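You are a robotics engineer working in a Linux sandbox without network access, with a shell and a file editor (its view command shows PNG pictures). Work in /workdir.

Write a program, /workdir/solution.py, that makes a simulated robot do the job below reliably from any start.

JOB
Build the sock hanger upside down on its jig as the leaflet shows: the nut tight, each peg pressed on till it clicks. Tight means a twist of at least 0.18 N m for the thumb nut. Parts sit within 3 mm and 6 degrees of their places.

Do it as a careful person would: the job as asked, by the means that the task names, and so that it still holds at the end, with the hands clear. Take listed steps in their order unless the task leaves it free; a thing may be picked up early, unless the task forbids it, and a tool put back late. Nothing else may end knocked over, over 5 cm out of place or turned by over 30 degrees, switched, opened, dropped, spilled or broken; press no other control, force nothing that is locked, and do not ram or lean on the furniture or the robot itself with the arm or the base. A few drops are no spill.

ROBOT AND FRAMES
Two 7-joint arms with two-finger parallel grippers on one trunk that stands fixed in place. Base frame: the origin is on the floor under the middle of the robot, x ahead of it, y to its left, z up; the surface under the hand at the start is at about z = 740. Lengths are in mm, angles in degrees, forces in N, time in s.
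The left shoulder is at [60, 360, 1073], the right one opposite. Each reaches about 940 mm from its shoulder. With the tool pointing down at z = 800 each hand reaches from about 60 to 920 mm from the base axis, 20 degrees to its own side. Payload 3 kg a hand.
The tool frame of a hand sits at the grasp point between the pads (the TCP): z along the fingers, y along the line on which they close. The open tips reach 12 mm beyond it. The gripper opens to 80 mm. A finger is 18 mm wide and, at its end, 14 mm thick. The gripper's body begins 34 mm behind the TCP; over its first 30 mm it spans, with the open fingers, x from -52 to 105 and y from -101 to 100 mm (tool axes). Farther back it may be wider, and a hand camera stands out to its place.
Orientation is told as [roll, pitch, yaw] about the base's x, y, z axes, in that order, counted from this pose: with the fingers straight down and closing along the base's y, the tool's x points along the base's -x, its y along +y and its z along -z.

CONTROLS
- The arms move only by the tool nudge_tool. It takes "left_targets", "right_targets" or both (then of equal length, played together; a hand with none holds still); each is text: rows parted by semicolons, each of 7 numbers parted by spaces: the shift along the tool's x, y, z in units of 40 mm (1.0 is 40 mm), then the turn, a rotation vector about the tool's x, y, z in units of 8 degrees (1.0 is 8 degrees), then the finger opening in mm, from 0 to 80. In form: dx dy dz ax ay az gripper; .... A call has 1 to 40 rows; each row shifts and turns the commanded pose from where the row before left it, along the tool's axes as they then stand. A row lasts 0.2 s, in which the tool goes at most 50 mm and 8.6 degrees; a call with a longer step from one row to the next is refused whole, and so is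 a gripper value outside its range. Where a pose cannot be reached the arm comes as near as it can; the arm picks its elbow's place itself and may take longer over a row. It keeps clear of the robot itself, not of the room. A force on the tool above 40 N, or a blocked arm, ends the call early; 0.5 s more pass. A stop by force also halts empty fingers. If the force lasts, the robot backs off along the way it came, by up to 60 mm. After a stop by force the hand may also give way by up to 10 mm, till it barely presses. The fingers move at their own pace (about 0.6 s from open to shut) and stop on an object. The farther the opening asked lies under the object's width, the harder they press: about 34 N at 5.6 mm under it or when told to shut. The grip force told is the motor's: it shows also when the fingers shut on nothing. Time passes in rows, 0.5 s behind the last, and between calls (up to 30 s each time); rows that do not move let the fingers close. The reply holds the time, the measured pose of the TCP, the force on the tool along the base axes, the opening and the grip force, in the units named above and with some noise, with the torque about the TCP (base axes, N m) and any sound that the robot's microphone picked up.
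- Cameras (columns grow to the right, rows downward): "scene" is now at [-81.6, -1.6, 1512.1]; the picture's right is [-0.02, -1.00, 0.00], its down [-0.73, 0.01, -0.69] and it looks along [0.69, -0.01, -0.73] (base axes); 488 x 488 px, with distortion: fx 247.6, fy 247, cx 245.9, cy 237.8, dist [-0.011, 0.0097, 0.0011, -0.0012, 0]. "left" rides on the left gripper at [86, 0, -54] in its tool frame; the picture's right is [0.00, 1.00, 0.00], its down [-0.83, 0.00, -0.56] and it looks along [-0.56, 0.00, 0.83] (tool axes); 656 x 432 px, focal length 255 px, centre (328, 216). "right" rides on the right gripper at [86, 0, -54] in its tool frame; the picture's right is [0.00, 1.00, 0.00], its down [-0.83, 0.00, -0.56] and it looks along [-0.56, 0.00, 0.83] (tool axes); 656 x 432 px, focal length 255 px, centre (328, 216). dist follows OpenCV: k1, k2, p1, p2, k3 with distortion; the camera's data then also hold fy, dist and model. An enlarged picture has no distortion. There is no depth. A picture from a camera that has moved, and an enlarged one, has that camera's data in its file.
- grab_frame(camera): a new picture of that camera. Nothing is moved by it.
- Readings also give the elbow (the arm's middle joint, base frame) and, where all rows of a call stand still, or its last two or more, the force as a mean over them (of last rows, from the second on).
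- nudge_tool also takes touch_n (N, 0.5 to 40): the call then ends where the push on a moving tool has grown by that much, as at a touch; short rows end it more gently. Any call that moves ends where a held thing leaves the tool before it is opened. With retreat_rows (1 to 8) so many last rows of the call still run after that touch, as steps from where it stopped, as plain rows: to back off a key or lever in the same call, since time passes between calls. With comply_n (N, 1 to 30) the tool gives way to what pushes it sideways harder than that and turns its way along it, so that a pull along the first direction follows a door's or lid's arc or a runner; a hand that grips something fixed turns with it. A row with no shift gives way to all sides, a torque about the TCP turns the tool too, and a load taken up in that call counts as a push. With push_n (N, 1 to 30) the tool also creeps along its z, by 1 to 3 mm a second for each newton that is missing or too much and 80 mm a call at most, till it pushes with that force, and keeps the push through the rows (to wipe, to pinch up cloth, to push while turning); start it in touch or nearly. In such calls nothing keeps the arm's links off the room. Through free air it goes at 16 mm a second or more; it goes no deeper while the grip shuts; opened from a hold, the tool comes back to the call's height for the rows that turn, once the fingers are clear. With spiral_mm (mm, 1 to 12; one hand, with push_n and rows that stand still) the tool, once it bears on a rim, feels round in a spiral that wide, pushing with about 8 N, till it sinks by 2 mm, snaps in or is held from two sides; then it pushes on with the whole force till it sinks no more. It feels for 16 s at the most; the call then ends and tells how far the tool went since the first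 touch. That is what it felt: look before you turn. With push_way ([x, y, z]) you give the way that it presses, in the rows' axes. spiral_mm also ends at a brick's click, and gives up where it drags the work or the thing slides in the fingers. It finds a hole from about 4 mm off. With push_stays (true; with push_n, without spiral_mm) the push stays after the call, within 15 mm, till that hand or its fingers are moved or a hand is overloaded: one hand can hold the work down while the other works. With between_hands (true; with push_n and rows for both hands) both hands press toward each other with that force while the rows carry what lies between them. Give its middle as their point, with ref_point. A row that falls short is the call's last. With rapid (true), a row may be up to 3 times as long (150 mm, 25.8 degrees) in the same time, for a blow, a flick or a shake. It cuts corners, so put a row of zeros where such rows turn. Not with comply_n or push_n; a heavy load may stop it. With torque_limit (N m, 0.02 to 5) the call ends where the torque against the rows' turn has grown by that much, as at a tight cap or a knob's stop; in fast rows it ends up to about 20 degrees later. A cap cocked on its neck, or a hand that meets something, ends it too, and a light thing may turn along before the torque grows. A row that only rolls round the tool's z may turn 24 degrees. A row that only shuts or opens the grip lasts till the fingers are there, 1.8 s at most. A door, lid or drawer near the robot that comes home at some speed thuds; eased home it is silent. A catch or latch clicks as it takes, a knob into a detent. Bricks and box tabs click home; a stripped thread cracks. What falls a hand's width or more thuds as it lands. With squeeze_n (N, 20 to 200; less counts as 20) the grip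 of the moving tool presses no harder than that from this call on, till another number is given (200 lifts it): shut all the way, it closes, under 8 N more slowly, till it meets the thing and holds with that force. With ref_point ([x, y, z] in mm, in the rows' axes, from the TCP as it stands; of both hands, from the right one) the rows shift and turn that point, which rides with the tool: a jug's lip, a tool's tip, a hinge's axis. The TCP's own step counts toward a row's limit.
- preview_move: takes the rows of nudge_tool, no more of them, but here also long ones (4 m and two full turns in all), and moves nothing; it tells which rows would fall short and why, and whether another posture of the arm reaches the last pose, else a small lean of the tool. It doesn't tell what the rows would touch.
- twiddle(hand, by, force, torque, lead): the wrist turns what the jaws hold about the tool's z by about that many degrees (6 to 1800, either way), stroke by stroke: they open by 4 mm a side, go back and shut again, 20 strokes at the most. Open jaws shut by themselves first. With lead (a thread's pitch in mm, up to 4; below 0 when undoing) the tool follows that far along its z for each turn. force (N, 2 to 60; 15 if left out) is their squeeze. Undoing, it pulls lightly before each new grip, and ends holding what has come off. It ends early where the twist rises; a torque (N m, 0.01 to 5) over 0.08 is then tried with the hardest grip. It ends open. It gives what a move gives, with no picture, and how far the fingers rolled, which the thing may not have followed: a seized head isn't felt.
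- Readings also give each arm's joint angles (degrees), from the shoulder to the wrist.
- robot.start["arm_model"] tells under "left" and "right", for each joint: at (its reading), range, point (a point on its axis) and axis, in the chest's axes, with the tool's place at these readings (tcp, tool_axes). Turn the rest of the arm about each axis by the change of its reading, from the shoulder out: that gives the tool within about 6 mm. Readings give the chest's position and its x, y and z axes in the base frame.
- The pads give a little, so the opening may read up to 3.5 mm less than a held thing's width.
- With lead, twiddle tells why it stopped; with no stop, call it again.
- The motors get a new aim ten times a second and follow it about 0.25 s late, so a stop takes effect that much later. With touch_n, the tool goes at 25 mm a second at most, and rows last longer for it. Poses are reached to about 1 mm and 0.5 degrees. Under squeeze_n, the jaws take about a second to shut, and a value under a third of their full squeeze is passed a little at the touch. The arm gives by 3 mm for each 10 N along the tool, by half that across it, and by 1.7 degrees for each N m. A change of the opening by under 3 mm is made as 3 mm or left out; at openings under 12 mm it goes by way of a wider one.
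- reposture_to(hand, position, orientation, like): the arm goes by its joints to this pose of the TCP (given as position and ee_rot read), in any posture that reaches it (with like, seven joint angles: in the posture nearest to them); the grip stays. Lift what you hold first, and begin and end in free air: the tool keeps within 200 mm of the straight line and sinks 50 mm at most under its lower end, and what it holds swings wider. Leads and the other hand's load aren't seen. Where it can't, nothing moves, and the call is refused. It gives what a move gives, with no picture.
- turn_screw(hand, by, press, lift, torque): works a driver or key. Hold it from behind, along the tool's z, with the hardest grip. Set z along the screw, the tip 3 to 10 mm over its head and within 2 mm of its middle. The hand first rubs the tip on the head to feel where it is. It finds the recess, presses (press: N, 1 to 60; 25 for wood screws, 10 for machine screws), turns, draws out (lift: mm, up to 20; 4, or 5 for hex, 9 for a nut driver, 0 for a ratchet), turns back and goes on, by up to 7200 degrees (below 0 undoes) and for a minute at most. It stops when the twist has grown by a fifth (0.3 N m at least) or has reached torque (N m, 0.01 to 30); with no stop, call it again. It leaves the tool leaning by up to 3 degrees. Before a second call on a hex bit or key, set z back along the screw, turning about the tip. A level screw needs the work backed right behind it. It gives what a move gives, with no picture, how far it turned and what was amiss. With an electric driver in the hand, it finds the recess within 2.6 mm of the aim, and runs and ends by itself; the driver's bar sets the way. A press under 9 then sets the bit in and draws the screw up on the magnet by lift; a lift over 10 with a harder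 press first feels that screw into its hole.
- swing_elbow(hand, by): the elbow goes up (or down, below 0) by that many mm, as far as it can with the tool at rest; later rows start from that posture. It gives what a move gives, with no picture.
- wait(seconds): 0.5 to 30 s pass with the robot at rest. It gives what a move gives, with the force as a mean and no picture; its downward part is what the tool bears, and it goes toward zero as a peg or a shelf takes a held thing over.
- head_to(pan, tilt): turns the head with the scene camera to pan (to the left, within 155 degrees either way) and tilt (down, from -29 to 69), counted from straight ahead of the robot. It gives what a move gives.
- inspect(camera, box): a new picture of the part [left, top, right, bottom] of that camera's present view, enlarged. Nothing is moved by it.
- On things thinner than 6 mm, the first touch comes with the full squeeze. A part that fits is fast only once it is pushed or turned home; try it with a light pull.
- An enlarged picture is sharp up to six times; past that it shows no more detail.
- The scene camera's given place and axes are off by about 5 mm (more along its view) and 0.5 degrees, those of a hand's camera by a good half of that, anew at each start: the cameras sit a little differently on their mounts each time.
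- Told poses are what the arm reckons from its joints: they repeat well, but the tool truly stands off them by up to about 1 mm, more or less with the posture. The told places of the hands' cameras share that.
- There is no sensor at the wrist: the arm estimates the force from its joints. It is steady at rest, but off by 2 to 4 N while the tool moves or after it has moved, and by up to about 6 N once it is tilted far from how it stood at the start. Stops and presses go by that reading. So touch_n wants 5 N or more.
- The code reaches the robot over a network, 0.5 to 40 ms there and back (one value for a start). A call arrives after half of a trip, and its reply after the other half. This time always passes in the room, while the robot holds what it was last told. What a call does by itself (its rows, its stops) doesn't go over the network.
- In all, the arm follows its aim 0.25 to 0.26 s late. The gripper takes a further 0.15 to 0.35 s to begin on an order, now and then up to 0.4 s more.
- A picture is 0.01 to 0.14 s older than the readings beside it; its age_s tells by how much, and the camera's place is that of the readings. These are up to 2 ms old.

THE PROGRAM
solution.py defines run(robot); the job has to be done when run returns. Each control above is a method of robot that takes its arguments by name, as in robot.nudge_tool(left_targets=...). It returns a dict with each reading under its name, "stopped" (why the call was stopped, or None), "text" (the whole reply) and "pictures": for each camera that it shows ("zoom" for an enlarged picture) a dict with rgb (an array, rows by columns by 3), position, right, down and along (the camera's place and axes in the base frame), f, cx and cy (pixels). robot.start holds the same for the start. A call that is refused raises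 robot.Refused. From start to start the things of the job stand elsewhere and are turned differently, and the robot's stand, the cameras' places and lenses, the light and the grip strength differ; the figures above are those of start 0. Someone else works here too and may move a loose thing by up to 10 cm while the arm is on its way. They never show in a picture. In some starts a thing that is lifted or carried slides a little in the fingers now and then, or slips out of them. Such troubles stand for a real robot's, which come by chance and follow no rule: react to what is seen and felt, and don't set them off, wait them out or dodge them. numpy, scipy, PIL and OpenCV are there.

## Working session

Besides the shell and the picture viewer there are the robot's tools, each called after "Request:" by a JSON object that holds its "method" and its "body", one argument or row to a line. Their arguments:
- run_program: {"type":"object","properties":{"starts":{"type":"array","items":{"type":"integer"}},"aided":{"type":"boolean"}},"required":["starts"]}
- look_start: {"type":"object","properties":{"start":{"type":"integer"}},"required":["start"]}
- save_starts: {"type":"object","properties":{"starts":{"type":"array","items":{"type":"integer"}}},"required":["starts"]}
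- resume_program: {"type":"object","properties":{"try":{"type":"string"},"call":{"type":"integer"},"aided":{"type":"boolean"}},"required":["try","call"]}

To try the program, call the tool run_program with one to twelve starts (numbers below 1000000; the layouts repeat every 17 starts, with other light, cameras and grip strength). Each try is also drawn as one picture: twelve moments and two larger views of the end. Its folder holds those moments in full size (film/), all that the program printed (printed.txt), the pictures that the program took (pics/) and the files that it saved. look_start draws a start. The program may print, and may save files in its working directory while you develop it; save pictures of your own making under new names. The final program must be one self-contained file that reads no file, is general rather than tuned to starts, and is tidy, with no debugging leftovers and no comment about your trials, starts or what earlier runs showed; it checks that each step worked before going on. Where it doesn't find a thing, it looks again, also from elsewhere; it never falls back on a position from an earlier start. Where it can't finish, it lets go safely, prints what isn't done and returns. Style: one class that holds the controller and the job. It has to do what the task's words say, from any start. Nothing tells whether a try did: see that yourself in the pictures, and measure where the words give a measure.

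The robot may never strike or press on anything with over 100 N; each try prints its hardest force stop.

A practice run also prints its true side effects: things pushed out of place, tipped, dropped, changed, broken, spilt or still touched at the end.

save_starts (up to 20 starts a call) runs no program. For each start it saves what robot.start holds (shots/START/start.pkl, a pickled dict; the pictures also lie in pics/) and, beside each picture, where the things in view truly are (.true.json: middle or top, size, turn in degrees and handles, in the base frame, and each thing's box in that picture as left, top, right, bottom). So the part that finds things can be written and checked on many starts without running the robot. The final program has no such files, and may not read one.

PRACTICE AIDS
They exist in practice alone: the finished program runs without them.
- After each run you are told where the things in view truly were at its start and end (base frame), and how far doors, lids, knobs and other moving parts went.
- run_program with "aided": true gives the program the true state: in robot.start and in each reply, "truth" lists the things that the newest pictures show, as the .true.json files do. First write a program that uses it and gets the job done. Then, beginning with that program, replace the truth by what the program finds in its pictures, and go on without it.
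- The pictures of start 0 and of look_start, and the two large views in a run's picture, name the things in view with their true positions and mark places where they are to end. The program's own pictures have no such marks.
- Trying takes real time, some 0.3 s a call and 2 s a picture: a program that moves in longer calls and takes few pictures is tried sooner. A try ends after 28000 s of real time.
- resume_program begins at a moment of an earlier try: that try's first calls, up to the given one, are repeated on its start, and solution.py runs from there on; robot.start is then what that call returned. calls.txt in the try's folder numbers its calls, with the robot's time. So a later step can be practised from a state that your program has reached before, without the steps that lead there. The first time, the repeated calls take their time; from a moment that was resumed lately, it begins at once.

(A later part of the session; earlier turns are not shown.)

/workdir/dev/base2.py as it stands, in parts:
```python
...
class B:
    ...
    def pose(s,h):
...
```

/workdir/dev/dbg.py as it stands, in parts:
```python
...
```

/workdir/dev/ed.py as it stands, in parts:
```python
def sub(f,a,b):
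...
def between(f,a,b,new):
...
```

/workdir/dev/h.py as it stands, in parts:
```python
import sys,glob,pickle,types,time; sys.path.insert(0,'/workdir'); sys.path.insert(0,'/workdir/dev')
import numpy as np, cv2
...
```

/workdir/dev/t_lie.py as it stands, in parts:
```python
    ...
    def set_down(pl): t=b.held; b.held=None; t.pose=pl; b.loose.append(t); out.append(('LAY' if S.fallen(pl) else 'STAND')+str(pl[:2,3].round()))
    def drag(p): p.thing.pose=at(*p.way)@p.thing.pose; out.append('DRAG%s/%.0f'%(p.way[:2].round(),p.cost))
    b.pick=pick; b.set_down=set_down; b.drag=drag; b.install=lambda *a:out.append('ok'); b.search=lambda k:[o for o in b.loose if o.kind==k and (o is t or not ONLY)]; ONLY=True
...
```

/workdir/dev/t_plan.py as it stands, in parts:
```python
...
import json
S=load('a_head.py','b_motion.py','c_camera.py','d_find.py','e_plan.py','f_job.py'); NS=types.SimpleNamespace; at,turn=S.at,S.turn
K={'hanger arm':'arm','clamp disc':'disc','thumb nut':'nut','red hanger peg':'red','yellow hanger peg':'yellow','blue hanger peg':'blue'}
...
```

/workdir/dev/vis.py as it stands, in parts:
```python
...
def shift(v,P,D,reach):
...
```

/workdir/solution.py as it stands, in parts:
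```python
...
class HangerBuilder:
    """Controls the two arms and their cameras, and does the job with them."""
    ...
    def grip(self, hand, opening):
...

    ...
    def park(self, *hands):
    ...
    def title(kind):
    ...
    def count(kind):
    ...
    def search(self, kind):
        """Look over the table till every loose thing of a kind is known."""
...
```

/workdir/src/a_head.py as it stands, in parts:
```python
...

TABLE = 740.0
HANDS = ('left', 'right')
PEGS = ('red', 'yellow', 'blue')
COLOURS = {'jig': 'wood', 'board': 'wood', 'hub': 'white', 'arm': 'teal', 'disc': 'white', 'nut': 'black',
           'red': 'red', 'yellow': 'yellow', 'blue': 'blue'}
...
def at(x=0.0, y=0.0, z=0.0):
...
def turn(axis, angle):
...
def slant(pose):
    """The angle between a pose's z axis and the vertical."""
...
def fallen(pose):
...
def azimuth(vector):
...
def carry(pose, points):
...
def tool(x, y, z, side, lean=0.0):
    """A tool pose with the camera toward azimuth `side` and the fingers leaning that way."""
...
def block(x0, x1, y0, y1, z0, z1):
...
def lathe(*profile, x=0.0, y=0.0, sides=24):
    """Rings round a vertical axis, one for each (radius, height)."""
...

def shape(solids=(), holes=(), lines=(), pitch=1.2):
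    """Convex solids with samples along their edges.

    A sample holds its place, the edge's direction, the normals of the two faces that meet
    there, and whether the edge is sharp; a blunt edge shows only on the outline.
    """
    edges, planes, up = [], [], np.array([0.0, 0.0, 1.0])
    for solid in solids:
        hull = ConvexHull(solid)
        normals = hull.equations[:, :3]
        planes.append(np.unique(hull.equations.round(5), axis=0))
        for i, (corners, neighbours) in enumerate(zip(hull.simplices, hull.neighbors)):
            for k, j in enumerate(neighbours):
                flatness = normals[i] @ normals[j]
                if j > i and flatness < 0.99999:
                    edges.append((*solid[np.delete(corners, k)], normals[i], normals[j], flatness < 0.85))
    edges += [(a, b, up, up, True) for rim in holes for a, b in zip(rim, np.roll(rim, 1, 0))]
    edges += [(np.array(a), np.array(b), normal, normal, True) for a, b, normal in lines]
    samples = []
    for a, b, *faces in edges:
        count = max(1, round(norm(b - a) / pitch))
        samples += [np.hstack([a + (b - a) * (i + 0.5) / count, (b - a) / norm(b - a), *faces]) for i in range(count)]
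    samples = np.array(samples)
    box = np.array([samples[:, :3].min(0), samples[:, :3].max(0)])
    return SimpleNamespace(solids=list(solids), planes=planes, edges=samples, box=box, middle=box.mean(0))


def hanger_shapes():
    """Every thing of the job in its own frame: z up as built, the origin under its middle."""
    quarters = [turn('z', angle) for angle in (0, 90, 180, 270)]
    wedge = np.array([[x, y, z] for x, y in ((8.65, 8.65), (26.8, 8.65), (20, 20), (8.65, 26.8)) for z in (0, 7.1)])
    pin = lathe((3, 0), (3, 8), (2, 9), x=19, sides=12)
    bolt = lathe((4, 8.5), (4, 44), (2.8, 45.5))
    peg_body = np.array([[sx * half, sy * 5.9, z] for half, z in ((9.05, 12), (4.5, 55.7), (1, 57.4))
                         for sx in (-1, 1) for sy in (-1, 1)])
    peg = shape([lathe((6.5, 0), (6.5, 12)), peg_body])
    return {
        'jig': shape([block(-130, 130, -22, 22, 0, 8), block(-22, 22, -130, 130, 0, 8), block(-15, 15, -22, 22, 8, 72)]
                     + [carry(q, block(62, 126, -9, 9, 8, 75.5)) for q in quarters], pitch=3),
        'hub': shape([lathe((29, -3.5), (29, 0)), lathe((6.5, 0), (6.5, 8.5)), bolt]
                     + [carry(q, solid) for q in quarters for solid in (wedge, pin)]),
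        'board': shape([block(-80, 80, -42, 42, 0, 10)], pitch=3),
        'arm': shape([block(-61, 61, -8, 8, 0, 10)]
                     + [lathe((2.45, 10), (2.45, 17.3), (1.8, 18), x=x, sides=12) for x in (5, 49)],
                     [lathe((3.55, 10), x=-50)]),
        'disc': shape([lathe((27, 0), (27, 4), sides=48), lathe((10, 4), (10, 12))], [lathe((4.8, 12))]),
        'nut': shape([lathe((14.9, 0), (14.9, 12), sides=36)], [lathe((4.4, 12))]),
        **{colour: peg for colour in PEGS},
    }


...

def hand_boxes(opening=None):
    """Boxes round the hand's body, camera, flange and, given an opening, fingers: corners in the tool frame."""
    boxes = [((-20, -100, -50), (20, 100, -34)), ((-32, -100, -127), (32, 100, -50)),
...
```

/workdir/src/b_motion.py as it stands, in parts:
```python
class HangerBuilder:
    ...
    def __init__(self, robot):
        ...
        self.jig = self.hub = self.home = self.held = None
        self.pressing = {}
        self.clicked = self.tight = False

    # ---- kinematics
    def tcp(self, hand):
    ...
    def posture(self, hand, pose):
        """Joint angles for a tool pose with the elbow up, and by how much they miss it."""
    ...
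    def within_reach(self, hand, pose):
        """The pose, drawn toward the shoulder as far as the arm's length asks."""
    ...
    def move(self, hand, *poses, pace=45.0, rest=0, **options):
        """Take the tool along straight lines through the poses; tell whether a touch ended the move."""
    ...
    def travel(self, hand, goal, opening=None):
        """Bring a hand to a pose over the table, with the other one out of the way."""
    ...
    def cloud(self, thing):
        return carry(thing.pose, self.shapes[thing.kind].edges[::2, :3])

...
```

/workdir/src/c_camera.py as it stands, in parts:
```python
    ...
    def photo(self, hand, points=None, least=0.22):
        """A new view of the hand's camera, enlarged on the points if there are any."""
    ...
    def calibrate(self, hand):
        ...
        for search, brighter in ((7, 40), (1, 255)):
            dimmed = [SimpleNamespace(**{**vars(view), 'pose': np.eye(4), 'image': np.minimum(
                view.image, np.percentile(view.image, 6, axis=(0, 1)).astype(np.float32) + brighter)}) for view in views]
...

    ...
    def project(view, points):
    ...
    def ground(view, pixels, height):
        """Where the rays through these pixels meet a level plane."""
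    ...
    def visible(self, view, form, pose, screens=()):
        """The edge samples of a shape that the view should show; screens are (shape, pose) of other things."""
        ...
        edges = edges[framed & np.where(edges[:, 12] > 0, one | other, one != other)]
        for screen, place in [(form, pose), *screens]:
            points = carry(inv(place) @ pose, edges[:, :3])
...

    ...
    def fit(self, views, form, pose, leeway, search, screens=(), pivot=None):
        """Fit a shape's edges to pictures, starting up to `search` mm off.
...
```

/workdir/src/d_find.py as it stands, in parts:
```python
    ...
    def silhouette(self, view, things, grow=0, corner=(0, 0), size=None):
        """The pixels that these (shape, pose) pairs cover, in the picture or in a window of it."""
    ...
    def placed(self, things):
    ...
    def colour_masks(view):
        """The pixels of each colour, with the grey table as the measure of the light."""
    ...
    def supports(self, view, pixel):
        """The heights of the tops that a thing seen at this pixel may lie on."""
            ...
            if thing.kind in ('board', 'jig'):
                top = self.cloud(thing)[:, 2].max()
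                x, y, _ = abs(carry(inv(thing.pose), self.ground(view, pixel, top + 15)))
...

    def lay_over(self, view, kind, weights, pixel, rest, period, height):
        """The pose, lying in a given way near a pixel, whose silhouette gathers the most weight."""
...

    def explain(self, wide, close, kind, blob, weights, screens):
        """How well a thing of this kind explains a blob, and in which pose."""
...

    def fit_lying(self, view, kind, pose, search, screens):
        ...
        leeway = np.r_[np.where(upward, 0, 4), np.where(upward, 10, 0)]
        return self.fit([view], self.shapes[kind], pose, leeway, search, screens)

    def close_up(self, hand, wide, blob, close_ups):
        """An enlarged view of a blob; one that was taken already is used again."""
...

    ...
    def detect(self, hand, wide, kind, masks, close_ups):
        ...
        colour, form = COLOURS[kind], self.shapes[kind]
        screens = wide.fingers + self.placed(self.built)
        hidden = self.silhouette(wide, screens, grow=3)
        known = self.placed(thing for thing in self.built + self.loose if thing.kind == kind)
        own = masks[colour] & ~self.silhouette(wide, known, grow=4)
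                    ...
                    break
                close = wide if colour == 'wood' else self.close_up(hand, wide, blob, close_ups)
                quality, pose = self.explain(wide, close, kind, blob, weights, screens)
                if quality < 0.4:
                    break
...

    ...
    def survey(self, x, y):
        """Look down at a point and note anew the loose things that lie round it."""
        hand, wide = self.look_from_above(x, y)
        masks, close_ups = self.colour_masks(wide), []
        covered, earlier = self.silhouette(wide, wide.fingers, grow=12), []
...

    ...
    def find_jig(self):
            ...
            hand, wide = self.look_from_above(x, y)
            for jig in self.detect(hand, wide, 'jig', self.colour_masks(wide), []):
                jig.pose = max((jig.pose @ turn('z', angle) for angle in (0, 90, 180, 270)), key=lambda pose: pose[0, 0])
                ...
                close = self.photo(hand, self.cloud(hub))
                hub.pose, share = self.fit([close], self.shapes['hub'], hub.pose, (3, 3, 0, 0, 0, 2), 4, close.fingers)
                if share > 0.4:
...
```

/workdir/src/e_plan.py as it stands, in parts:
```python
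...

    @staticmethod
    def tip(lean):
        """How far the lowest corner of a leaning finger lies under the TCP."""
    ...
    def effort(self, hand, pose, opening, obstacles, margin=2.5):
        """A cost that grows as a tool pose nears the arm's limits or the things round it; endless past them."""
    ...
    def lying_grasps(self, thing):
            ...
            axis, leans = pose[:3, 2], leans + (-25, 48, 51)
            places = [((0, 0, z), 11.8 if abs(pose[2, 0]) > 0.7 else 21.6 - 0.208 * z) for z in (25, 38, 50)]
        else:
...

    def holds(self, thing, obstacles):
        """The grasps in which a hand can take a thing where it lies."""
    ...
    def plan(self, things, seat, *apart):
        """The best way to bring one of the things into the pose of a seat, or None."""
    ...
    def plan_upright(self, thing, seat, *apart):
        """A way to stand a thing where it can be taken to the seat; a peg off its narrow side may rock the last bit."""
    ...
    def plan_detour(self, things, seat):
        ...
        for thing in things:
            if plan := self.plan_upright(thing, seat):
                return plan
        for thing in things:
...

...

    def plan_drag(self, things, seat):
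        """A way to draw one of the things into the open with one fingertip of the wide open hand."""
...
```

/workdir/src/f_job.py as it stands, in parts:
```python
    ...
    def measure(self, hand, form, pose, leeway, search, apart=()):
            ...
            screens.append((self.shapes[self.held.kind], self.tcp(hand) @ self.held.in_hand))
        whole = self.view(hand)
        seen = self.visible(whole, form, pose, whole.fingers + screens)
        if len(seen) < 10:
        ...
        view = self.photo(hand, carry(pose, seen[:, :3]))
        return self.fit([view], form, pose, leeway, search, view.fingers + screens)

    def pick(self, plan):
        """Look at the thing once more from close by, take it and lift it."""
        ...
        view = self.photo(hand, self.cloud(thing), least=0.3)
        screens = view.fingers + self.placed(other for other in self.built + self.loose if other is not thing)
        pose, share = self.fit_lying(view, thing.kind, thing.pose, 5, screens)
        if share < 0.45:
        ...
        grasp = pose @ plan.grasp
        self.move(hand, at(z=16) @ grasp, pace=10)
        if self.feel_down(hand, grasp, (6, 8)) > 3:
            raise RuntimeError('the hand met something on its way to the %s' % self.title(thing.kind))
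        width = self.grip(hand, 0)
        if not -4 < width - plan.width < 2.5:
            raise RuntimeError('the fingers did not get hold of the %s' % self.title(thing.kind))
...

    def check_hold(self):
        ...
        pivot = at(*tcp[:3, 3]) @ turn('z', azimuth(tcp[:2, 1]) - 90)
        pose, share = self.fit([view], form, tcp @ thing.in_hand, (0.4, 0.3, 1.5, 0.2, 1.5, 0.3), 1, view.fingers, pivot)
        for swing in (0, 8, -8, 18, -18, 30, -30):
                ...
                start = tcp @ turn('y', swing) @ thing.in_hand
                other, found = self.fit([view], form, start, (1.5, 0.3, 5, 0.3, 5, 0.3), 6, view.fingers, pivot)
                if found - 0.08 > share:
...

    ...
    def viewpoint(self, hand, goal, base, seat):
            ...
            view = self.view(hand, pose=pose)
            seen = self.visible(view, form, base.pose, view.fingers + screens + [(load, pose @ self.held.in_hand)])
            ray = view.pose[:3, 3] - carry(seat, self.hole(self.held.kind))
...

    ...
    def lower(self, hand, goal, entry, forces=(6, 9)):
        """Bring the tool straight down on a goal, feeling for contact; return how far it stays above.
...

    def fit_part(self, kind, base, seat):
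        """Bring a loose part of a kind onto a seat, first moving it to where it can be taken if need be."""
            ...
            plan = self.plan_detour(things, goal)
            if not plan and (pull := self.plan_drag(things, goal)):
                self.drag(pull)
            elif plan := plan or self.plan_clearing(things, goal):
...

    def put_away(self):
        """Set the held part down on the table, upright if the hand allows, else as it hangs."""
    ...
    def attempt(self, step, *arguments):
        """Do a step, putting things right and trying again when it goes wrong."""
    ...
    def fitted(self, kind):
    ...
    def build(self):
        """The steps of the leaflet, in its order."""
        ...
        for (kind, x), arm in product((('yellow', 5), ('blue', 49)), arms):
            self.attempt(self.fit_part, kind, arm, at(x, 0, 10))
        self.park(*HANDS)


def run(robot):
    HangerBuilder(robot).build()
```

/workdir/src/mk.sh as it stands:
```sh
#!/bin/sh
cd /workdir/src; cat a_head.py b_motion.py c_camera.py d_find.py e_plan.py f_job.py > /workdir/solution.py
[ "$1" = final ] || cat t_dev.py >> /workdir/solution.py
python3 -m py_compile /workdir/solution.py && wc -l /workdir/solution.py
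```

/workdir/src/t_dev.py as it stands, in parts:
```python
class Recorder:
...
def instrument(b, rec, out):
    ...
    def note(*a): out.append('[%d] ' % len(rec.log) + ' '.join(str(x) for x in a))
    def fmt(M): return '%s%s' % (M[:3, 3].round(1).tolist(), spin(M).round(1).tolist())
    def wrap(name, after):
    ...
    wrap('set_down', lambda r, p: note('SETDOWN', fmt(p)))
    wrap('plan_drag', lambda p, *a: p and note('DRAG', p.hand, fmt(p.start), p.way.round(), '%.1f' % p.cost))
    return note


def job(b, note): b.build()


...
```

```bash
cd /workdir/dev; cat ed.py; cat > /tmp/e.py <<'E'
import sys; sys.path.insert(0,'/workdir/dev')
from ed import *
sub('a_head.py','''def shape(solids=(), holes=(), lines=(), pitch=1.2):
    """Convex solids with samples along their edges.
''','''def shape(solids=(), holes=(), lines=(), bumps=(), pitch=1.2):
    """Convex solids with samples along their edges; bumps are points that count only as obstacles.
''')
sub('a_head.py','''    return SimpleNamespace(solids=list(solids), planes=planes, edges=samples, box=box, middle=box.mean(0))''',
'''    return SimpleNamespace(solids=list(solids), planes=planes, edges=samples, box=box, middle=box.mean(0),
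                           points=np.vstack([samples[::2, :3], *bumps]))''')
sub('a_head.py','''shape([block(-80, 80, -42, 42, 0, 10)], pitch=3),''','''shape([block(-80, 80, -42, 42, 0, 10)], pitch=3,
                       bumps=[lathe((2, 18), x=x, y=y, sides=4) for x in range(-60, 61, 30) for y in (-22, 22)]),''')
sub('b_motion.py','''self.shapes[thing.kind].edges[::2, :3])''','''self.shapes[thing.kind].points)''')
sub('d_find.py','''top = self.cloud(thing)[:, 2].max()''','''top = TABLE + self.shapes[thing.kind].box[1, 2]''')
s=open('/workdir/src/e_plan.py').read()
s=s[:s.index('    def plan_drag')]+'''    def fingertip_moves(self, thing, way, obstacles):
        """Ways to shift a thing with one fingertip of the wide open hand: set behind it, or pressed on its flat top."""
        body, along = self.cloud(thing), way / norm(way)
        middle = carry(thing.pose, self.shapes[thing.kind].middle) * [1, 1, 0]
        lane = body[abs((body - middle) @ np.cross(along, [0, 0, 1])) < 12]
        behind = middle + along * (((lane - middle) @ along).min() - 15)
        floor, top = body[:, 2].min(), lane[:, 2].max()
        touches = [(False, behind + [0, 0, z], azimuth(way) + side)
                   for z in (floor + 3.5, TABLE + 11.5) if floor + 3 < z < top - 4 for side in range(0, 360, 90)]
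        if thing.kind not in PEGS or abs(thing.pose[2, 1]) > 0.7 and abs(thing.pose[:3, 2] @ along) > 0.9:
            touches += [(True, middle + [0, 0, top], side) for side in range(0, 360, 15)]
        around = np.vstack([obstacles, body])
        for (pressed, point, side), hand, lean, finger in product(touches, HANDS, (-10, 0, 10, 22, 33, 44, 52), (47, -47)):
            start = tool(0, 0, 0, side, lean)
            start = at(*point - carry(start, [-5.5 * np.sign(lean), finger, 12])) @ start
            cost = self.effort(hand, start, 80, obstacles if pressed else around, 3) + pressed * abs(lean) / 8
            if cost < np.inf:
                yield SimpleNamespace(cost=cost, hand=hand, thing=thing, start=start, way=way, pressed=pressed)

    def plan_shift(self, things, seat):
        """A way to slide one of the things over the table to where it can be taken."""
        for thing in things:
            obstacles, body = self.obstacles(thing), self.cloud(thing)
            if fallen(thing.pose) and self.holds(thing, obstacles):
                continue
            options, tree = [], cKDTree(obstacles[obstacles[:, 2] > body[:, 2].min() + 2])
            for angle, (length, extra) in product(range(0, 360, 30), ((70, 0), (35, 3))):
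                way = carry(turn('z', angle), [length, 0, 0])
                steps = [at(*way * share) for share in (0.15, 0.3, 0.5, 0.75, 1)]
                moved = self.moved(thing, steps[-1] @ thing.pose)
                if min(tree.query(carry(step, body))[0].min() for step in steps) < 3 or self.cloud(moved)[:, 0].min() < NEAR_EDGE:
                    continue
                if self.holds(moved, obstacles) if fallen(thing.pose) else self.plan([moved], seat, thing):
                    for option in sorted(self.fingertip_moves(thing, way, obstacles), key=lambda move: move.cost)[:12]:
                        option.cost += extra + 3 * sum(norm(way - other) < 1 for other in self.shifts)
                        option.cost += sum(self.effort(option.hand, step @ option.start, 80, obstacles, 3) for step in steps) / 3
                        options.append(option)
            for option in sorted(options, key=lambda option: option.cost):
                ends = option.start, at(*option.way) @ option.start
                if option.cost < np.inf and all(self.posture(option.hand, pose)[1] < 0.5 for pose in ends):
                    return option
        return None
'''
open('/workdir/src/e_plan.py','w').write(s)
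sub('a_head.py','''TABLE = 740.0
''','''TABLE = 740.0
NEAR_EDGE = 585.0  # nothing is slid closer to the robot than this
''')
sub('b_motion.py','''        self.pressing = {}
''','''        self.pressing = {}
        self.shifts = []
''')
s=open('/workdir/src/f_job.py').read()
a,b=s.index('    def drag('),s.index('    def fit_part(')
s=s[:a]+'''    def shift(self, plan):
        """Slide a thing over the table with one fingertip and look where it went."""
        hand, thing = plan.hand, plan.thing
        self.shifts.append(plan.way)
        self.travel(hand, self.within_reach(hand, at(z=30) @ plan.start), 80)
        if plan.pressed:
            self.lower(hand, at(z=-2) @ plan.start, 2, (6,))
            here = self.tcp(hand)
            self.pressing.clear()
            self.move(hand, *[here] * 6, at(*plan.way) @ here, pace=4, push_n=7, push_way=list(-here[2, :3]))
        elif self.lower(hand, at(z=1.5) @ plan.start, 12, (6, 8)) < 2:
            self.move(hand, at(*plan.way) @ plan.start, pace=4, touch_n=10)
            self.move(hand, at(*-3 * plan.way / norm(plan.way)) @ self.tcp(hand))
        self.pressing.clear()
        self.move(hand, self.within_reach(hand, at(z=30) @ self.tcp(hand)), pace=10)
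        self.survey(*thing.pose[:2, 3] + plan.way[:2] / 2)

'''+s[b:]
open('/workdir/src/f_job.py','w').write(s)
sub('f_job.py','''            if not plan and (pull := self.plan_drag(things, goal)):
                self.drag(pull)''','''            if not plan and (slide := self.plan_shift(things, goal)):
                self.shift(slide)''')
sub('t_dev.py',"wrap('plan_drag', lambda p, *a: p and note('DRAG', p.hand, fmt(p.start), p.way.round(), '%.1f' % p.cost))","wrap('plan_shift', lambda p, *a: p and note('DRAG', p.hand, p.pressed, 'lean %.0f' % (180 - slant(p.start)), fmt(p.start), p.way.round(), '%.1f' % p.cost))")
E
python3 /tmp/e.py; cd /workdir/src; ./mk.sh; cd ../dev; grep -n "drag" t_plan.py t_lie.py | cut -c1-220
```

```text
def sub(f,a,b):
    f='/workdir/src/'+f; s=open(f).read(); assert s.count(a)>=1,(f,a); open(f,'w').write(s.replace(a,b))
def between(f,a,b,new):
    f='/workdir/src/'+f; s=open(f).read(); i=s.index(a); j=s.index(b,i) if b else len(s); open(f,'w').write(s[:i]+new+s[j:])
1392 /workdir/solution.py
t_plan.py:21:    def drag(p): p.thing.pose=at(*p.way)@p.thing.pose; out.append('DRAG%s/%.0f'%(p.way[:2].round(),p.cost))
t_plan.py:22:    b.drag=drag
t_lie.py:24:    def drag(p): p.thing.pose=at(*p.way)@p.thing.pose; out.append('DRAG%s/%.0f'%(p.way[:2].round(),p.cost))
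t_lie.py:25:    b.pick=pick; b.set_down=set_down; b.drag=drag; b.install=lambda *a:out.append('ok'); b.search=lambda k:[o for o in b.loose if o.kind==k and (o is t or not ONLY)]; ONLY=True
```

```bash
cd /workdir/dev; python3 - <<'E'
from ed import *
sub('e_plan.py','''            if fallen(thing.pose) and self.holds(thing, obstacles):
                continue
''','''            if self.holds(thing, obstacles) if fallen(thing.pose) else thing.kind in PEGS and thing.pose[2, 3] > TABLE + 5:
                continue
''')
E
sed -i "s/b\.drag=drag/b.shift=drag/; s/'DRAG%s\/%.0f'%(p.way\[:2\].round(),p.cost)/'%s%s%d\/%.0f'%('DRAG' if p.pressed else 'RAKE',p.way[:2].round(),180-S.slant(p.start),p.cost)/" t_plan.py t_lie.py; cd ../src; ./mk.sh; cd ../dev; export OMP_NUM_THREADS=1; (timeout 560 python3 t_plan.py 3 5 7 9 13 | cut -c1-260 > /tmp/p1.txt &  timeout 560 python3 t_lie.py 1 30 > /tmp/p2.txt; wait); cat /tmp/p1.txt; grep -vE "^[0-9]+ [0-9] \[[^]]*\] (board)? ?[0-9]+s [LR][0-9>:]+ (STAND|LAY)[^DK]*(STAND[^DK]*)? ok$" /tmp/p2.txt | cut -c1-200; wc -l /tmp/p2.txt
```

```text
1392 /workdir/solution.py
3 13s aR12/-22:3 aL0/-22:3 aL20/-22:8 aL0/-22:2 dL20/19:4 RAKE[ 0. 70.]32/7 nL33/16:4 rR0/57:4 yR19/57:8 yR15/57:8 yR0/57:3 yR0/57:3 bR40/57:6 bR33/52:7 bR0/52:2 bR0/52:2
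5 13s aR12/16:7 aL0/-22:3 aL20/-22:8 aL0/-22:3 dL20/19:4 DRAG[-35.  61.]33/7 nL20/16:3 rR0/57:4 yR19/57:8 yR15/57:8 yR0/57:4 yR0/57:4 bR40/52:6 bR33/52:6 bR0/52:2 bR0/52:1
7 21s aR33/-22:5 aL0/-22:4 aL20/-22:10 aL27/-22:3 RELAY aL0/-22:2 dL33/20:5 DRAG[ 0. 70.]10/4 nL10/15:3 rR0/57:4 yR19/57:8 yR15/57:8 yR0/57:4 yR0/57:4 bR40/52:6 bR33/52:6 bR0/52:2 bR0/52:1
9 21s aR12/-22:3 aL0/-22:3 aL20/-22:8 aL0/-22:2 dL38/20:5 DRAG[35. 61.]10/5 nL20/16:4 rR0/57:4 yR19/57:8 yR15/57:8 yR0/57:4 yR0/57:4 bR40/52:6 bR33/52:6 bR0/52:2 bR0/52:1
13 16s aR12/16:7 aL0/-22:2 aL20/-22:9 aL0/-22:3 dL10/18:4 DRAG[ 0. 70.]21/7 nL20/16:4 rR0/57:4 yR19/57:8 yR15/57:8 yR0/57:3 yR0/57:3 bR40/52:6 bR33/52:6 bR0/52:2 bR0/52:3
8 5 [ 732. -144.]  16s L0>0:2 STAND[645. 290.] DRAG[-35. -61.]10/4 R0>0:2 LAY[ 671. -414.] R25>65:3 STAND[ 645. -400.] R0>0:1 ok
6 4 [ 796. -205.] board 7s R40>40:7 STAND[645. 290.] R40>40:8 STAND[645. 230.] R0>0:2 STAND[645. 170.] DRAG[ 0. 35.]10/9 R30>30:7 LAY[ 664. -232.] L48>42:3 STAND[ 645. -210.] R0>0:1 ok
7 6 [ 740. -151.]  17s DRAG[ -0. -70.]32/10 R0>0:1 LAY[ 647. -239.] R48>42:4 STAND[ 645. -210.] L15>15:3 ok
14 2 [ 788. -173.]  6s DRAG[-61. -35.]21/5 R25>65:2 STAND[ 645. -210.] L15>15:4 ok
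15 1 [ 678. -210.] board 19s R33>33:6 STAND[645. 290.] R19>19:4 STAND[645. 230.] R8>8:3 STAND[645. 170.] R0>0:2 STAND[645. 110.] R0>0:2 STAND[ 645. -400.] DRAG[ 0. 35.]0/6 R30>30:7 LAY[ 734. -374.] R2
9 4 [ 691. -254.] board 10s R33>33:4 STAND[645. 290.] R19>19:4 STAND[645. 230.] RAKE[35. 61.]32/5 R25>65:5 STAND[ 645. -113.] R6>0:1 ok
13 4 [ 745. -221.] board 8s R33>33:5 STAND[645. 290.] R19>19:3 STAND[645. 230.] R12>12:4 LAY[ 674. -398.] R25>65:2 STAND[ 645. -400.] R0>0:1 ok
3 5 [ 797. -198.]  13s R33>33:5 STAND[645. 290.] RAKE[ 61. -35.]32/10 R15>15:2 LAY[ 674. -149.] L25>65:2 STAND[ 645. -150.] R0>0:1 ok
12 5 [ 770. -248.] board 7s R33>33:5 STAND[645. 290.] R19>19:3 STAND[645. 230.] R25>25:5 LAY[ 653. -298.] R48>42:4 STAND[ 645. -270.] R0>0:1 ok
10 7 [ 787. -223.]  10s DRAG[-70.   0.]0/2 R25>65:2 STAND[ 645. -210.] R40>40:6 ok
12 5 [ 812. -196.]  10s R33>33:5 STAND[645. 290.] RAKE[ 30. -18.]32/11 R15>15:5 LAY[ 655. -297.] L25>65:3 STAND[ 642. -270.] R6>0:1 ok
13 2 [ 798. -182.]  25s R33>33:5 STAND[645. 290.] R19>19:5 STAND[645. 230.] R0>0:2 STAND[645. 170.] R0>0:2 STAND[645. 110.] RAKE[ 61. -35.]44/11 R12>12:3 LAY[661. -86.] R25>65:2 STAND[ 645. -110.] L43
10 3 [ 799. -364.] board 7s R19>19:3 STAND[645. 230.] DRAG[-61. -35.]0/5 R25>65:5 STAND[ 645. -400.] R19>19:6 ok
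10 1 [ 765. -205.]  7s RAKE[-61. -35.]21/3 L48>42:3 STAND[ 642. -270.] R6>0:1 ok
30 /tmp/p2.txt
```

```bash
cd /workdir/dev; python3 - <<'E'
from ed import *
between('f_job.py','''            self.attempt(self.fit_part, kind, arm, at(x, 0, 10))
''',None,'''            self.attempt(self.fit_part, kind, arm, at(x, 0, 10))

    def withdraw(self):
        """Set down what is still held, and take both hands out of the way."""
        if self.held:
            self.put_away()
        self.park(*HANDS)

    def work(self):
        """Do the job; where that fails, tell what is left to do. Either way the hands end clear."""
        for step in (self.build, lambda: self.attempt(self.withdraw)):
            try:
                step()
            except (RuntimeError, self.robot.Refused) as trouble:
                print('Stopped:', trouble)
        left = {kind: self.count(kind) - len(self.fitted(kind)) for kind in ('arm', 'disc', 'nut', *PEGS)}
        undone = ['%d %s to fit' % (number, self.title(kind)) for kind, number in left.items() if number]
        undone += ['the nut to tighten'] * (not self.tight)
        print('Not done: ' + ', '.join(undone) if undone else 'The hanger is built.')


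def run(robot):
    HangerBuilder(robot).work()
''')
sub('t_dev.py','def job(b, note): b.build()','def job(b, note): b.work()')
E
cd ../src; cat > t_exp.py <<'E'

RESUME = ('025_start4', 214)


def job(b, note):
    b.tight = True; b.loose = []; b.parked = {'left'}; b.opening['right'] = 80
    rng = np.random.default_rng(SEED)
    def tru(): return [(t['name'][:3], [round(x) for x in t['centre']], t['tilt']) for t in b.robot.grab_frame(camera='right')['truth'] if 'peg' in t['name'] and t['tilt'] > 3]
    for kind in ('red', 'yellow', 'yellow', 'blue'):
        things = [t for t in b.search(kind) if not fallen(t.pose) and t.pose[2, 3] > 745]
        p = b.plan(things, b.hub.pose @ at(z=36) @ turn('z', 90))
        if not p: continue
        b.pick(p)
        b.move(p.hand, b.within_reach(p.hand, at(z=rng.uniform(50, 110)) @ b.tcp(p.hand)))
        b.move(p.hand, b.within_reach(p.hand, at(*rng.normal(0, 8, 2), 10) @ b.tcp(p.hand) @ turn('y', rng.normal(0, 5))))
        b.held = None; b.grip(p.hand, 18); b.move(p.hand, rest=3)
        b.survey(*p.thing.pose[:2, 3]); print(kind, tru())
        print('   ', ['%s %d %d %d s%d q%.2f' % (t.kind, *carry(t.pose, [0, 0, 28.7]), slant(t.pose), t.quality) for t in b.loose if t.kind in PEGS and (fallen(t.pose) or t.quality < 0.6 or t.pose[2, 3] < 745)], len(b.loose))
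E
./mk.sh; cat t_exp.py >> ../solution.py; echo "SEED = 1" >> ../solution.py
```

```text
1409 /workdir/solution.py
```

Request:
{"method": "resume_program", "body": {
  "try": "025_start4",
  "call": 214,
  "aided": true
}}

```text
start 4: the program ran to its end; ended at 605 s after 71 calls; force stops 0; side effects: none; picture: runs/033_start4/film.png
truly, at the start (base frame, mm): hanger arm middle [591.0, 186.0, 749.0], turned -80.0 degrees; hanger arm middle [669.0, 144.0, 749.0], turned -109.0 degrees; hanger arm middle [744.0, 221.0, 749.0], turned -95.0 degrees; hanger arm middle [827.0, 179.0, 749.0], turned -95.0 degrees; clamp disc middle [938.0, 282.0, 746.0], turned -58.0 degrees; yellow hanger peg middle [685.0, -258.0, 779.0], turned -95.0 degrees; blue hanger peg middle [724.0, -322.0, 779.0], turned -95.0 degrees; yellow hanger peg middle [678.0, -348.0, 779.0], turned -95.0 degrees; blue hanger peg middle [729.0, -262.0, 779.0], turned -95.0 degrees; yellow hanger peg middle [719.0, -382.0, 779.0], turned -95.0 degrees; blue hanger peg middle [683.0, -288.0, 779.0], turned -95.0 degrees; yellow hanger peg middle [727.0, -292.0, 779.0], turned -95.0 degrees; blue hanger peg middle [675.0, -378.0, 779.0], turned -95.0 degrees; thumb nut middle [882.0, 117.0, 746.0], turned -69.0 degrees; red hanger peg middle [680.0, -318.0, 779.0], turned -95.0 degrees; hanger hub middle [775.0, -20.0, 806.0], turned -90.0 degrees
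truly, at the end (base frame, mm): hanger arm middle [775.0, -89.0, 825.0], turned -90.0 degrees; hanger arm middle [706.0, -21.0, 825.0], turned -179.0 degrees; hanger arm middle [774.0, 48.0, 825.0], turned 91.0 degrees; hanger arm middle [844.0, -19.0, 825.0], turned 2.0 degrees; clamp disc middle [775.0, -21.0, 832.0], turned -55.0 degrees; yellow hanger peg middle [686.0, -258.0, 779.0], turned -95.0 degrees; blue hanger peg middle [724.0, -322.0, 779.0], turned -95.0 degrees; yellow hanger peg middle [702.0, -382.0, 756.0], turned -162.0 degrees; blue hanger peg middle [729.0, -262.0, 779.0], turned -95.0 degrees; yellow hanger peg middle [720.0, -382.0, 779.0], turned -92.0 degrees; blue hanger peg middle [681.0, -301.0, 780.0], turned -80.0 degrees; yellow hanger peg middle [771.0, -310.0, 751.0], turned -118.0 degrees; blue hanger peg middle [676.0, -378.0, 779.0], turned -96.0 degrees; thumb nut middle [775.0, -20.0, 844.0], turned -112.0 degrees; red hanger peg middle [688.0, -337.0, 761.0], turned -16.0 degrees; peg board middle [703.0, -320.0, 749.0], turned -95.0 degrees
red []
    [] 10
yellow [('yel', [701, -380, 756], 91)]
    ['yellow 700 -379 756 s90 q0.71'] 10
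yellow [('yel', [702, -380, 756], 91), ('yel', [771, -310, 751], 100)]
    ['yellow 700 -379 756 s90 q0.66', 'yellow 770 -310 746 s89 q0.50'] 10
blue [('yel', [702, -382, 756], 91), ('blu', [681, -301, 780], 27), ('yel', [771, -310, 751], 100), ('red', [688, -337, 761], 87)]
    ['red 688 -337 756 s89 q0.42', 'yellow 701 -381 756 s90 q0.71', 'yellow 754 -301 768 s0 q0.47', 'blue 681 -293 778 s0 q0.58'] 10
```

```bash
cd /workdir/runs/033_start4/pics; ls | grep -E "png" | sort -n | tail -9 | tr '\n' ' '; python3 -c "
from PIL import Image
import glob
f=sorted(glob.glob('*_right.png'),key=lambda s:int(s.split('_')[0]))[-1]
im=Image.open(f); print(im.size)
im.crop((200,90,470,300)).resize((900,700),Image.LANCZOS).save('/tmp/v.png')"
```

```text
306_right.png 307_zoom.png 308_zoom.png 309_right.png 312_zoom.png 324_right.png 325_zoom.png 326_zoom.png 327_right.png (656, 432)
```

View /tmp/v.png

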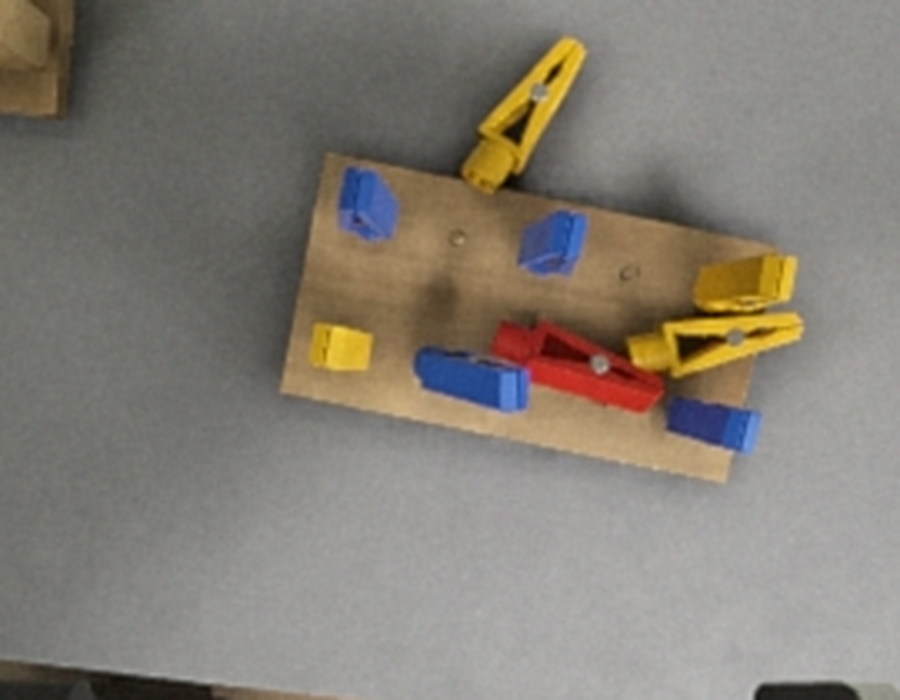

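```bash
cd /workdir/dev; cat rp.py; head -30 ov.py; cat ../runs/0{23,25}_start*/trace.txt | grep " survey " | grep -oE "(red|yellow|blue) [0-9]+ -?[0-9]+ 7(49|50) y-?[0-9]+ s0 q[0-9.]+" | awk '{print $1, substr($7,2)}' | sort -k2 -n | head -24 | tr '\n' ';'; cat ../runs/0{23,25}_start*/trace.txt | grep " survey " | grep -oE "(red|yellow|blue) [0-9]+" | wc -l
```

```text
"""rp.py RUN_START n1 n2 ...: overlays of the last fit made on the picture of these calls (from fits.pkl)"""
from h import *
from PIL import Image
NS=types.SimpleNamespace
def sol(): return load('a_head.py','b_motion.py','c_camera.py','d_find.py','e_plan.py','f_job.py')
class Run:
    def __init__(s,name,S=None):
        s.dir=glob.glob('/workdir/runs/'+name)[0]; d=pickle.load(open(s.dir+'/log.pkl','rb')); s.start=d['start']; s.log=d['log']; s.fits=d.get('fits',{}); s.S=S or sol()
        s.b=builder(s.S,s.start); s.b.mount=d.get('mount',s.b.mount); s.d=d
        fs=sorted((f for f in glob.glob(s.dir+'/pics/*.png') if '/000_' not in f),key=lambda f:int(f.split('/')[-1].split('_')[0])); ns=[n for n,l in enumerate(s.log,1) if isinstance(l[2],dict) and l[2]['pictures']]; s.files=dict(zip(ns,fs))
    def view(s,n):
        name,kw,r=s.log[n-1]; hand=kw['camera']; key='zoom' if name=='inspect' else hand
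        pic=dict(r['pictures'][key]); pic['rgb']=np.array(Image.open(s.files[n]).convert('RGB'))
        s.b.state=next(l[2] for l in s.log[:n][::-1] if isinstance(l[2],dict) and hand+'_position' in l[2])
        return s.b.view(hand,pic)
if __name__=='__main__':
    R=Run(sys.argv[1]); ims=[]
    for n in map(int,sys.argv[2:]):
        v=R.view(n); fs=R.fits.get(n,[]); items=[]
        if fs:
            kind,p0,p1,share=max(fs,key=lambda f:f[3]); print(n,kind,len(fs),'%.2f'%share)
            if kind in R.b.shapes: items=[(R.b.shapes[kind],p1)]
        ims.append(overlay(R.b,v,items,screens=v.fingers))
    sheet(ims,cols=2)
"""ov.py RUN n...: overlays incl. groups"""
from rp import *
R=Run(sys.argv[1]); b=R.b; ims=[]
for n in map(int,sys.argv[2:]):
    n=max(k for k in R.files if k<=n); v=R.view(n); items=[]
    if n in R.fits:
        kind,p0,p1,share=max(R.fits[n],key=lambda f:f[3])
        if kind=='group': kind='hub' if np.linalg.norm(p1[:2,3]-(775,-20))<25 else 'arm'
        items=[(b.shapes[kind],p1)]
    ims.append(overlay(b,v,items,screens=v.fingers))
sheet(ims,cols=2)
yellow 0.54;yellow 0.56;yellow 0.57;yellow 0.57;blue 0.60;yellow 0.61;blue 0.62;blue 0.63;yellow 0.63;blue 0.64;blue 0.65;yellow 0.65;yellow 0.65;blue 0.66;yellow 0.66;blue 0.67;blue 0.69;blue 0.70;blue 0.70;blue 0.70;yellow 0.70;blue 0.71;blue 0.71;blue 0.71;137
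```

```bash
cd /workdir/dev; python3 - <<'E'
from ed import *
# fingers are always screens of their own view
sub('c_camera.py',"for screen, place in [(form, pose), *screens]:","for screen, place in [(form, pose), *view.fingers, *screens]:")
sub('c_camera.py',"""'pose': np.eye(4), 'image': np.minimum(""","""'pose': np.eye(4), 'fingers': [], 'image': np.minimum(""")
sub('d_find.py',"(3, 3, 0, 0, 0, 2), 4, close.fingers)","(3, 3, 0, 0, 0, 2), 4)")
sub('f_job.py',"""        whole = self.view(hand)
        seen = self.visible(whole, form, pose, whole.fingers + screens)""","""        seen = self.visible(self.view(hand), form, pose, screens)""")
sub('f_job.py',"leeway, search, view.fingers + screens)","leeway, search, screens)")
sub('f_job.py',"screens = view.fingers + self.placed(other","screens = self.placed(other")
sub('f_job.py',"self.fit_lying(view, thing.kind, thing.pose, 5, screens)","self.fit_lying([view], thing.kind, thing.pose, screens)")
sub('f_job.py',"1, view.fingers, pivot)","1, pivot=pivot)")
sub('f_job.py',"6, view.fingers, pivot)","6, pivot=pivot)")
sub('f_job.py',"view.fingers + screens + [(load","screens + [(load")
between('d_find.py','    def explain(','    def close_up(','''    def explain(self, wide, views, kind, blob, weights, level=True):
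        """How well a thing of this kind, lying level or propped up, explains a blob, and in which pose."""
        form, pixel = self.shapes[kind], np.argwhere(blob).mean(0)[::-1]
        heights = [TABLE] if COLOURS[kind] == 'wood' else self.supports(wide, pixel)
        guesses = [self.lay_over(wide, kind, weights, pixel, *rest, height)
                   for rest in (resting_poses(kind) if level else propped_poses(form)) for height in heights]
        guesses.sort(key=lambda guess: -guess[0])
        best = (0.0, None)
        for guess in [pose for score, pose in guesses[:16] if score >= 0.6 * guesses[0][0]]:
            middle = carry(guess, form.middle)
            if kind in PEGS and not fallen(guess):
                yaws = range(0, 180, 20) if level else (0,)
            else:
                yaws = (0, 180) if kind in ('arm', *PEGS) else (0,)
            for yaw in yaws:
                pose = at(*middle) @ turn('z', yaw) @ at(*-middle) @ guess
                pose, share = self.fit_lying(views, kind, pose, self.placed(self.built), level)
                cover = self.silhouette(wide, [(form, pose)])
                near = blob & self.silhouette(wide, [(form, pose)], grow=12)
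                overlap = (cover & blob).sum() / max(1, (cover & (weights != 0) | near).sum())
                quality = share * np.sqrt(overlap) * (0.85 if not level else 0.93 if fallen(pose) else 1)
                if quality > best[0] and (cover & blob).sum() > (0.25 if kind in PEGS else 0.4) * cover.sum():
                    best = quality, pose
        return best

    def fit_lying(self, views, kind, pose, screens, level=True):
        """Fit a loose thing; a level one keeps its height and tilt."""
        form, leeway = self.shapes[kind], (4, 4, 0, 0, 0, 10) if level else (4, 4, 4, 12, 12, 12)
        return self.fit(views, form, pose, leeway, 5, screens, at(*carry(pose, form.middle)))

''')
between('d_find.py','    def close_up(','    @staticmethod\n    def below','''    def close_up(self, hand, wide, blob, close_ups, aside=False):
        """An enlarged view of a blob, straight or from a little to one side; one taken already is used again."""
        rim = cv2.dilate(np.uint8(blob), np.ones((11, 11), np.uint8))
        points = self.ground(wide, np.argwhere(rim)[:, ::-1], TABLE)
        for view in close_ups[aside]:
            pixels = self.project(view, points)
            if (pixels > 0).all() and (pixels < view.size).all():
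                return view
        here = self.tcp(hand)
        if aside:
            way = np.copysign(70, carry(inv(here), points.mean(0))[1])
            self.move(hand, self.within_reach(hand, here @ at(y=way)), rest=2)
        close_ups[aside].append(self.photo(hand, np.vstack([points, points + [0, 0, 40 * aside]]), least=0.3))
        if aside:
            self.move(hand, here, rest=2)
        return close_ups[aside][-1]

''')
sub('d_find.py','''        screens = wide.fingers + self.placed(self.built)
        hidden = self.silhouette(wide, screens, grow=3)
''','''        hidden = self.silhouette(wide, wide.fingers + self.placed(self.built), grow=3)
''')
sub('d_find.py','''                close = wide if colour == 'wood' else self.close_up(hand, wide, blob, close_ups)
                quality, pose = self.explain(wide, close, kind, blob, weights, screens)
''','''                views = [wide if colour == 'wood' else self.close_up(hand, wide, blob, close_ups)]
                quality, pose = self.explain(wide, views, kind, blob, weights)
                if quality < 0.65 and kind in PEGS and size > 0.4:
                    views.append(self.close_up(hand, wide, blob, close_ups, aside=True))
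                    quality, pose = max((self.explain(wide, views, kind, blob, weights, level) for level in (True, False)),
                                        key=lambda answer: answer[0])
''')
sub('d_find.py',"masks, close_ups = self.colour_masks(wide), []","masks, close_ups = self.colour_masks(wide), ([], [])")
sub('d_find.py',"self.colour_masks(wide), []):","self.colour_masks(wide), None):")
sub('a_head.py','''def hand_boxes(''','''def propped_poses(form):
    """How a peg can lie when one of its ends is propped up."""
    turns = [turn('x', tilt) @ turn('z', roll) for tilt in (18, 36, 60, 80, 100, 120) for roll in range(0, 180, 36)]
    return [(at(z=2 - carry(pose, form.points)[:, 2].min()) @ pose, 360) for pose in turns]


def askew(thing):
    """Whether a thing lies in none of the ways in which it rests on a level top."""
    return all(norm(abs(thing.pose[2, :3]) - abs(rest[2, :3])) > 0.12 for rest, _ in resting_poses(thing.kind))


def hand_boxes(''')
sub('e_plan.py','''            places = [((0, 0, z), 11.8 if abs(pose[2, 0]) > 0.7 else 21.6 - 0.208 * z) for z in (25, 38, 50)]''',
'''            across = abs(pose[2, 1::-1]) / norm(pose[2, :2])
            places = [((0, 0, z), across @ (21.6 - 0.208 * z, 11.8)) for z in (22, 29, 36, 43, 50)]''')
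sub('e_plan.py','''            if plan := self.plan_upright(thing, seat):
                return plan''','''            if not (fallen(thing.pose) and askew(thing)) and (plan := self.plan_upright(thing, seat)):
                return plan''')
sub('f_job.py','''        self.move(hand, at(z=16) @ grasp, pace=10)
''','''        self.move(hand, (at(z=16) @ pose if fallen(pose) else pose @ at(z=16)) @ plan.grasp, pace=10)
''')
sub('f_job.py','''        if not -4 < width - plan.width < 2.5:''','''        if not (8 if askew(thing) else plan.width - 4) < width < plan.width + 2.5:''')
E
cd ../src; ./mk.sh; grep -n "fingers" ../solution.py | grep -v '"""' | cut -c1-140; cat > t_exp.py <<'E'

RESUME = ('025_start4', 214)


def job(b, note):
    b.tight = True; b.loose = []; b.parked = {'left'}; b.opening['right'] = 80
    b.survey(700, -320)
    print([(t['name'][:3], [round(x) for x in t['centre']], t['tilt']) for t in b.robot.grab_frame(camera='right')['truth'] if 'peg' in t['name'] and t['tilt'] > 3])
    print('   ', ['%s %d %d %d s%d q%.2f' % (t.kind, *carry(t.pose, [0, 0, 28.7]), slant(t.pose), t.quality) for t in b.loose if t.kind in PEGS])
    b.attempt(b.fit_part, 'red', b.hub, at(z=36) @ turn('z', 90))
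    arms = sorted(b.fitted('arm'), key=lambda arm: -arm.pose[:2, 3] @ (2, 1))
    for (kind, x), arm in product((('yellow', 5), ('blue', 49)), arms):
        b.attempt(b.fit_part, kind, arm, at(x, 0, 10))
    b.park(*HANDS)
E
cat t_exp.py >> ../solution.py; tail -2 ../runs/033_start4/calls.txt
```

```text
1432 /workdir/solution.py
167:    fingers = (8.8, 0, 14.4, -6, 8), (5.5, 0, 14.4, 8, 12), (10, 5, 23, -18, -6), (11, 10, 34, -34, -18)
168:    for x, near, far, z0, z1 in fingers if opening else ():
268:                raise RuntimeError('the %s slipped out of the fingers' % self.title(kind))
342:            size=np.array(data['rgb'].shape[1::-1]), fingers=[(self.fingers(self.state[hand + '_grip_width']), pose)],
346:    def fingers(width):
375:            dimmed = [SimpleNamespace(**{**vars(view), 'pose': np.eye(4), 'fingers': [], 'image': np.minimum(
414:        for screen, place in [(form, pose), *view.fingers, *screens]:
614:        hidden = self.silhouette(wide, wide.fingers + self.placed(self.built), grow=3)
659:        covered, earlier = self.silhouette(wide, wide.fingers, grow=12), []
945:            raise RuntimeError('the fingers did not get hold of the %s' % self.title(thing.kind))
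1119:                raise RuntimeError('the %s sits badly in the fingers' % self.title(kind))
1308:                raise RuntimeError('the %s camera does not show the fingers clearly' % hand)
284 597.2 s inspect
285 605.5 s grab_frame
```

Request:
{"method": "resume_program", "body": {
  "try": "033_start4",
  "call": 285,
  "aided": true
}}

```text
start 4: the program ran to its end; ended at 1725 s after 653 calls; force stops 0; side effects: none; picture: runs/034_start4/film.png
truly, at the start (base frame, mm): hanger arm middle [591.0, 186.0, 749.0], turned -80.0 degrees; hanger arm middle [669.0, 144.0, 749.0], turned -109.0 degrees; hanger arm middle [744.0, 221.0, 749.0], turned -95.0 degrees; hanger arm middle [827.0, 179.0, 749.0], turned -95.0 degrees; clamp disc middle [938.0, 282.0, 746.0], turned -58.0 degrees; yellow hanger peg middle [685.0, -258.0, 779.0], turned -95.0 degrees; blue hanger peg middle [724.0, -322.0, 779.0], turned -95.0 degrees; yellow hanger peg middle [678.0, -348.0, 779.0], turned -95.0 degrees; blue hanger peg middle [729.0, -262.0, 779.0], turned -95.0 degrees; yellow hanger peg middle [719.0, -382.0, 779.0], turned -95.0 degrees; blue hanger peg middle [683.0, -288.0, 779.0], turned -95.0 degrees; yellow hanger peg middle [727.0, -292.0, 779.0], turned -95.0 degrees; blue hanger peg middle [675.0, -378.0, 779.0], turned -95.0 degrees; thumb nut middle [882.0, 117.0, 746.0], turned -69.0 degrees; red hanger peg middle [680.0, -318.0, 779.0], turned -95.0 degrees; hanger hub middle [775.0, -20.0, 806.0], turned -90.0 degrees
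truly, at the end (base frame, mm): hanger arm middle [774.0, -88.0, 825.0], turned -90.0 degrees; hanger arm middle [705.0, -19.0, 825.0], turned -180.0 degrees; hanger arm middle [774.0, 49.0, 825.0], turned 91.0 degrees; hanger arm middle [843.0, -18.0, 825.0], turned 2.0 degrees; clamp disc middle [774.0, -19.0, 832.0], turned -56.0 degrees; yellow hanger peg middle [774.0, 54.0, 855.0], turned 89.0 degrees; blue hanger peg middle [773.0, 98.0, 855.0], turned -90.0 degrees; yellow hanger peg middle [700.0, -19.0, 855.0], turned -2.0 degrees; yellow hanger peg middle [848.0, -18.0, 855.0], turned 2.0 degrees; blue hanger peg middle [774.0, -137.0, 855.0], turned 90.0 degrees; yellow hanger peg middle [774.0, -93.0, 856.0], turned 93.0 degrees; blue hanger peg middle [656.0, -20.0, 855.0], turned 0.0 degrees; thumb nut middle [775.0, -19.0, 844.0], turned -113.0 degrees; red hanger peg middle [775.0, -19.0, 881.0], turned 90.0 degrees; peg board middle [703.0, -320.0, 749.0], turned -95.0 degrees
[('yel', [686, -365, 757], 96), ('blu', [619, -296, 747], 96), ('yel', [775, -313, 746], 91), ('red', [688, -335, 763], 75)]
    ['red 687 -335 763 s74 q0.76', 'yellow 684 -258 778 s0 q0.82', 'yellow 719 -381 778 s0 q0.71', 'yellow 774 -312 746 s90 q0.67', 'yellow 685 -364 757 s95 q0.51', 'blue 618 -296 747 s96 q0.84', 'blue 723 -321 778 s0 q0.82', 'blue 728 -261 778 s0 q0.79', 'blue 674 -378 778 s0 q0.70']
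Trouble: the red peg slipped out of the fingers
Trouble: the red peg slipped out of the fingers
Trouble: the blue peg slipped out of the fingers
```

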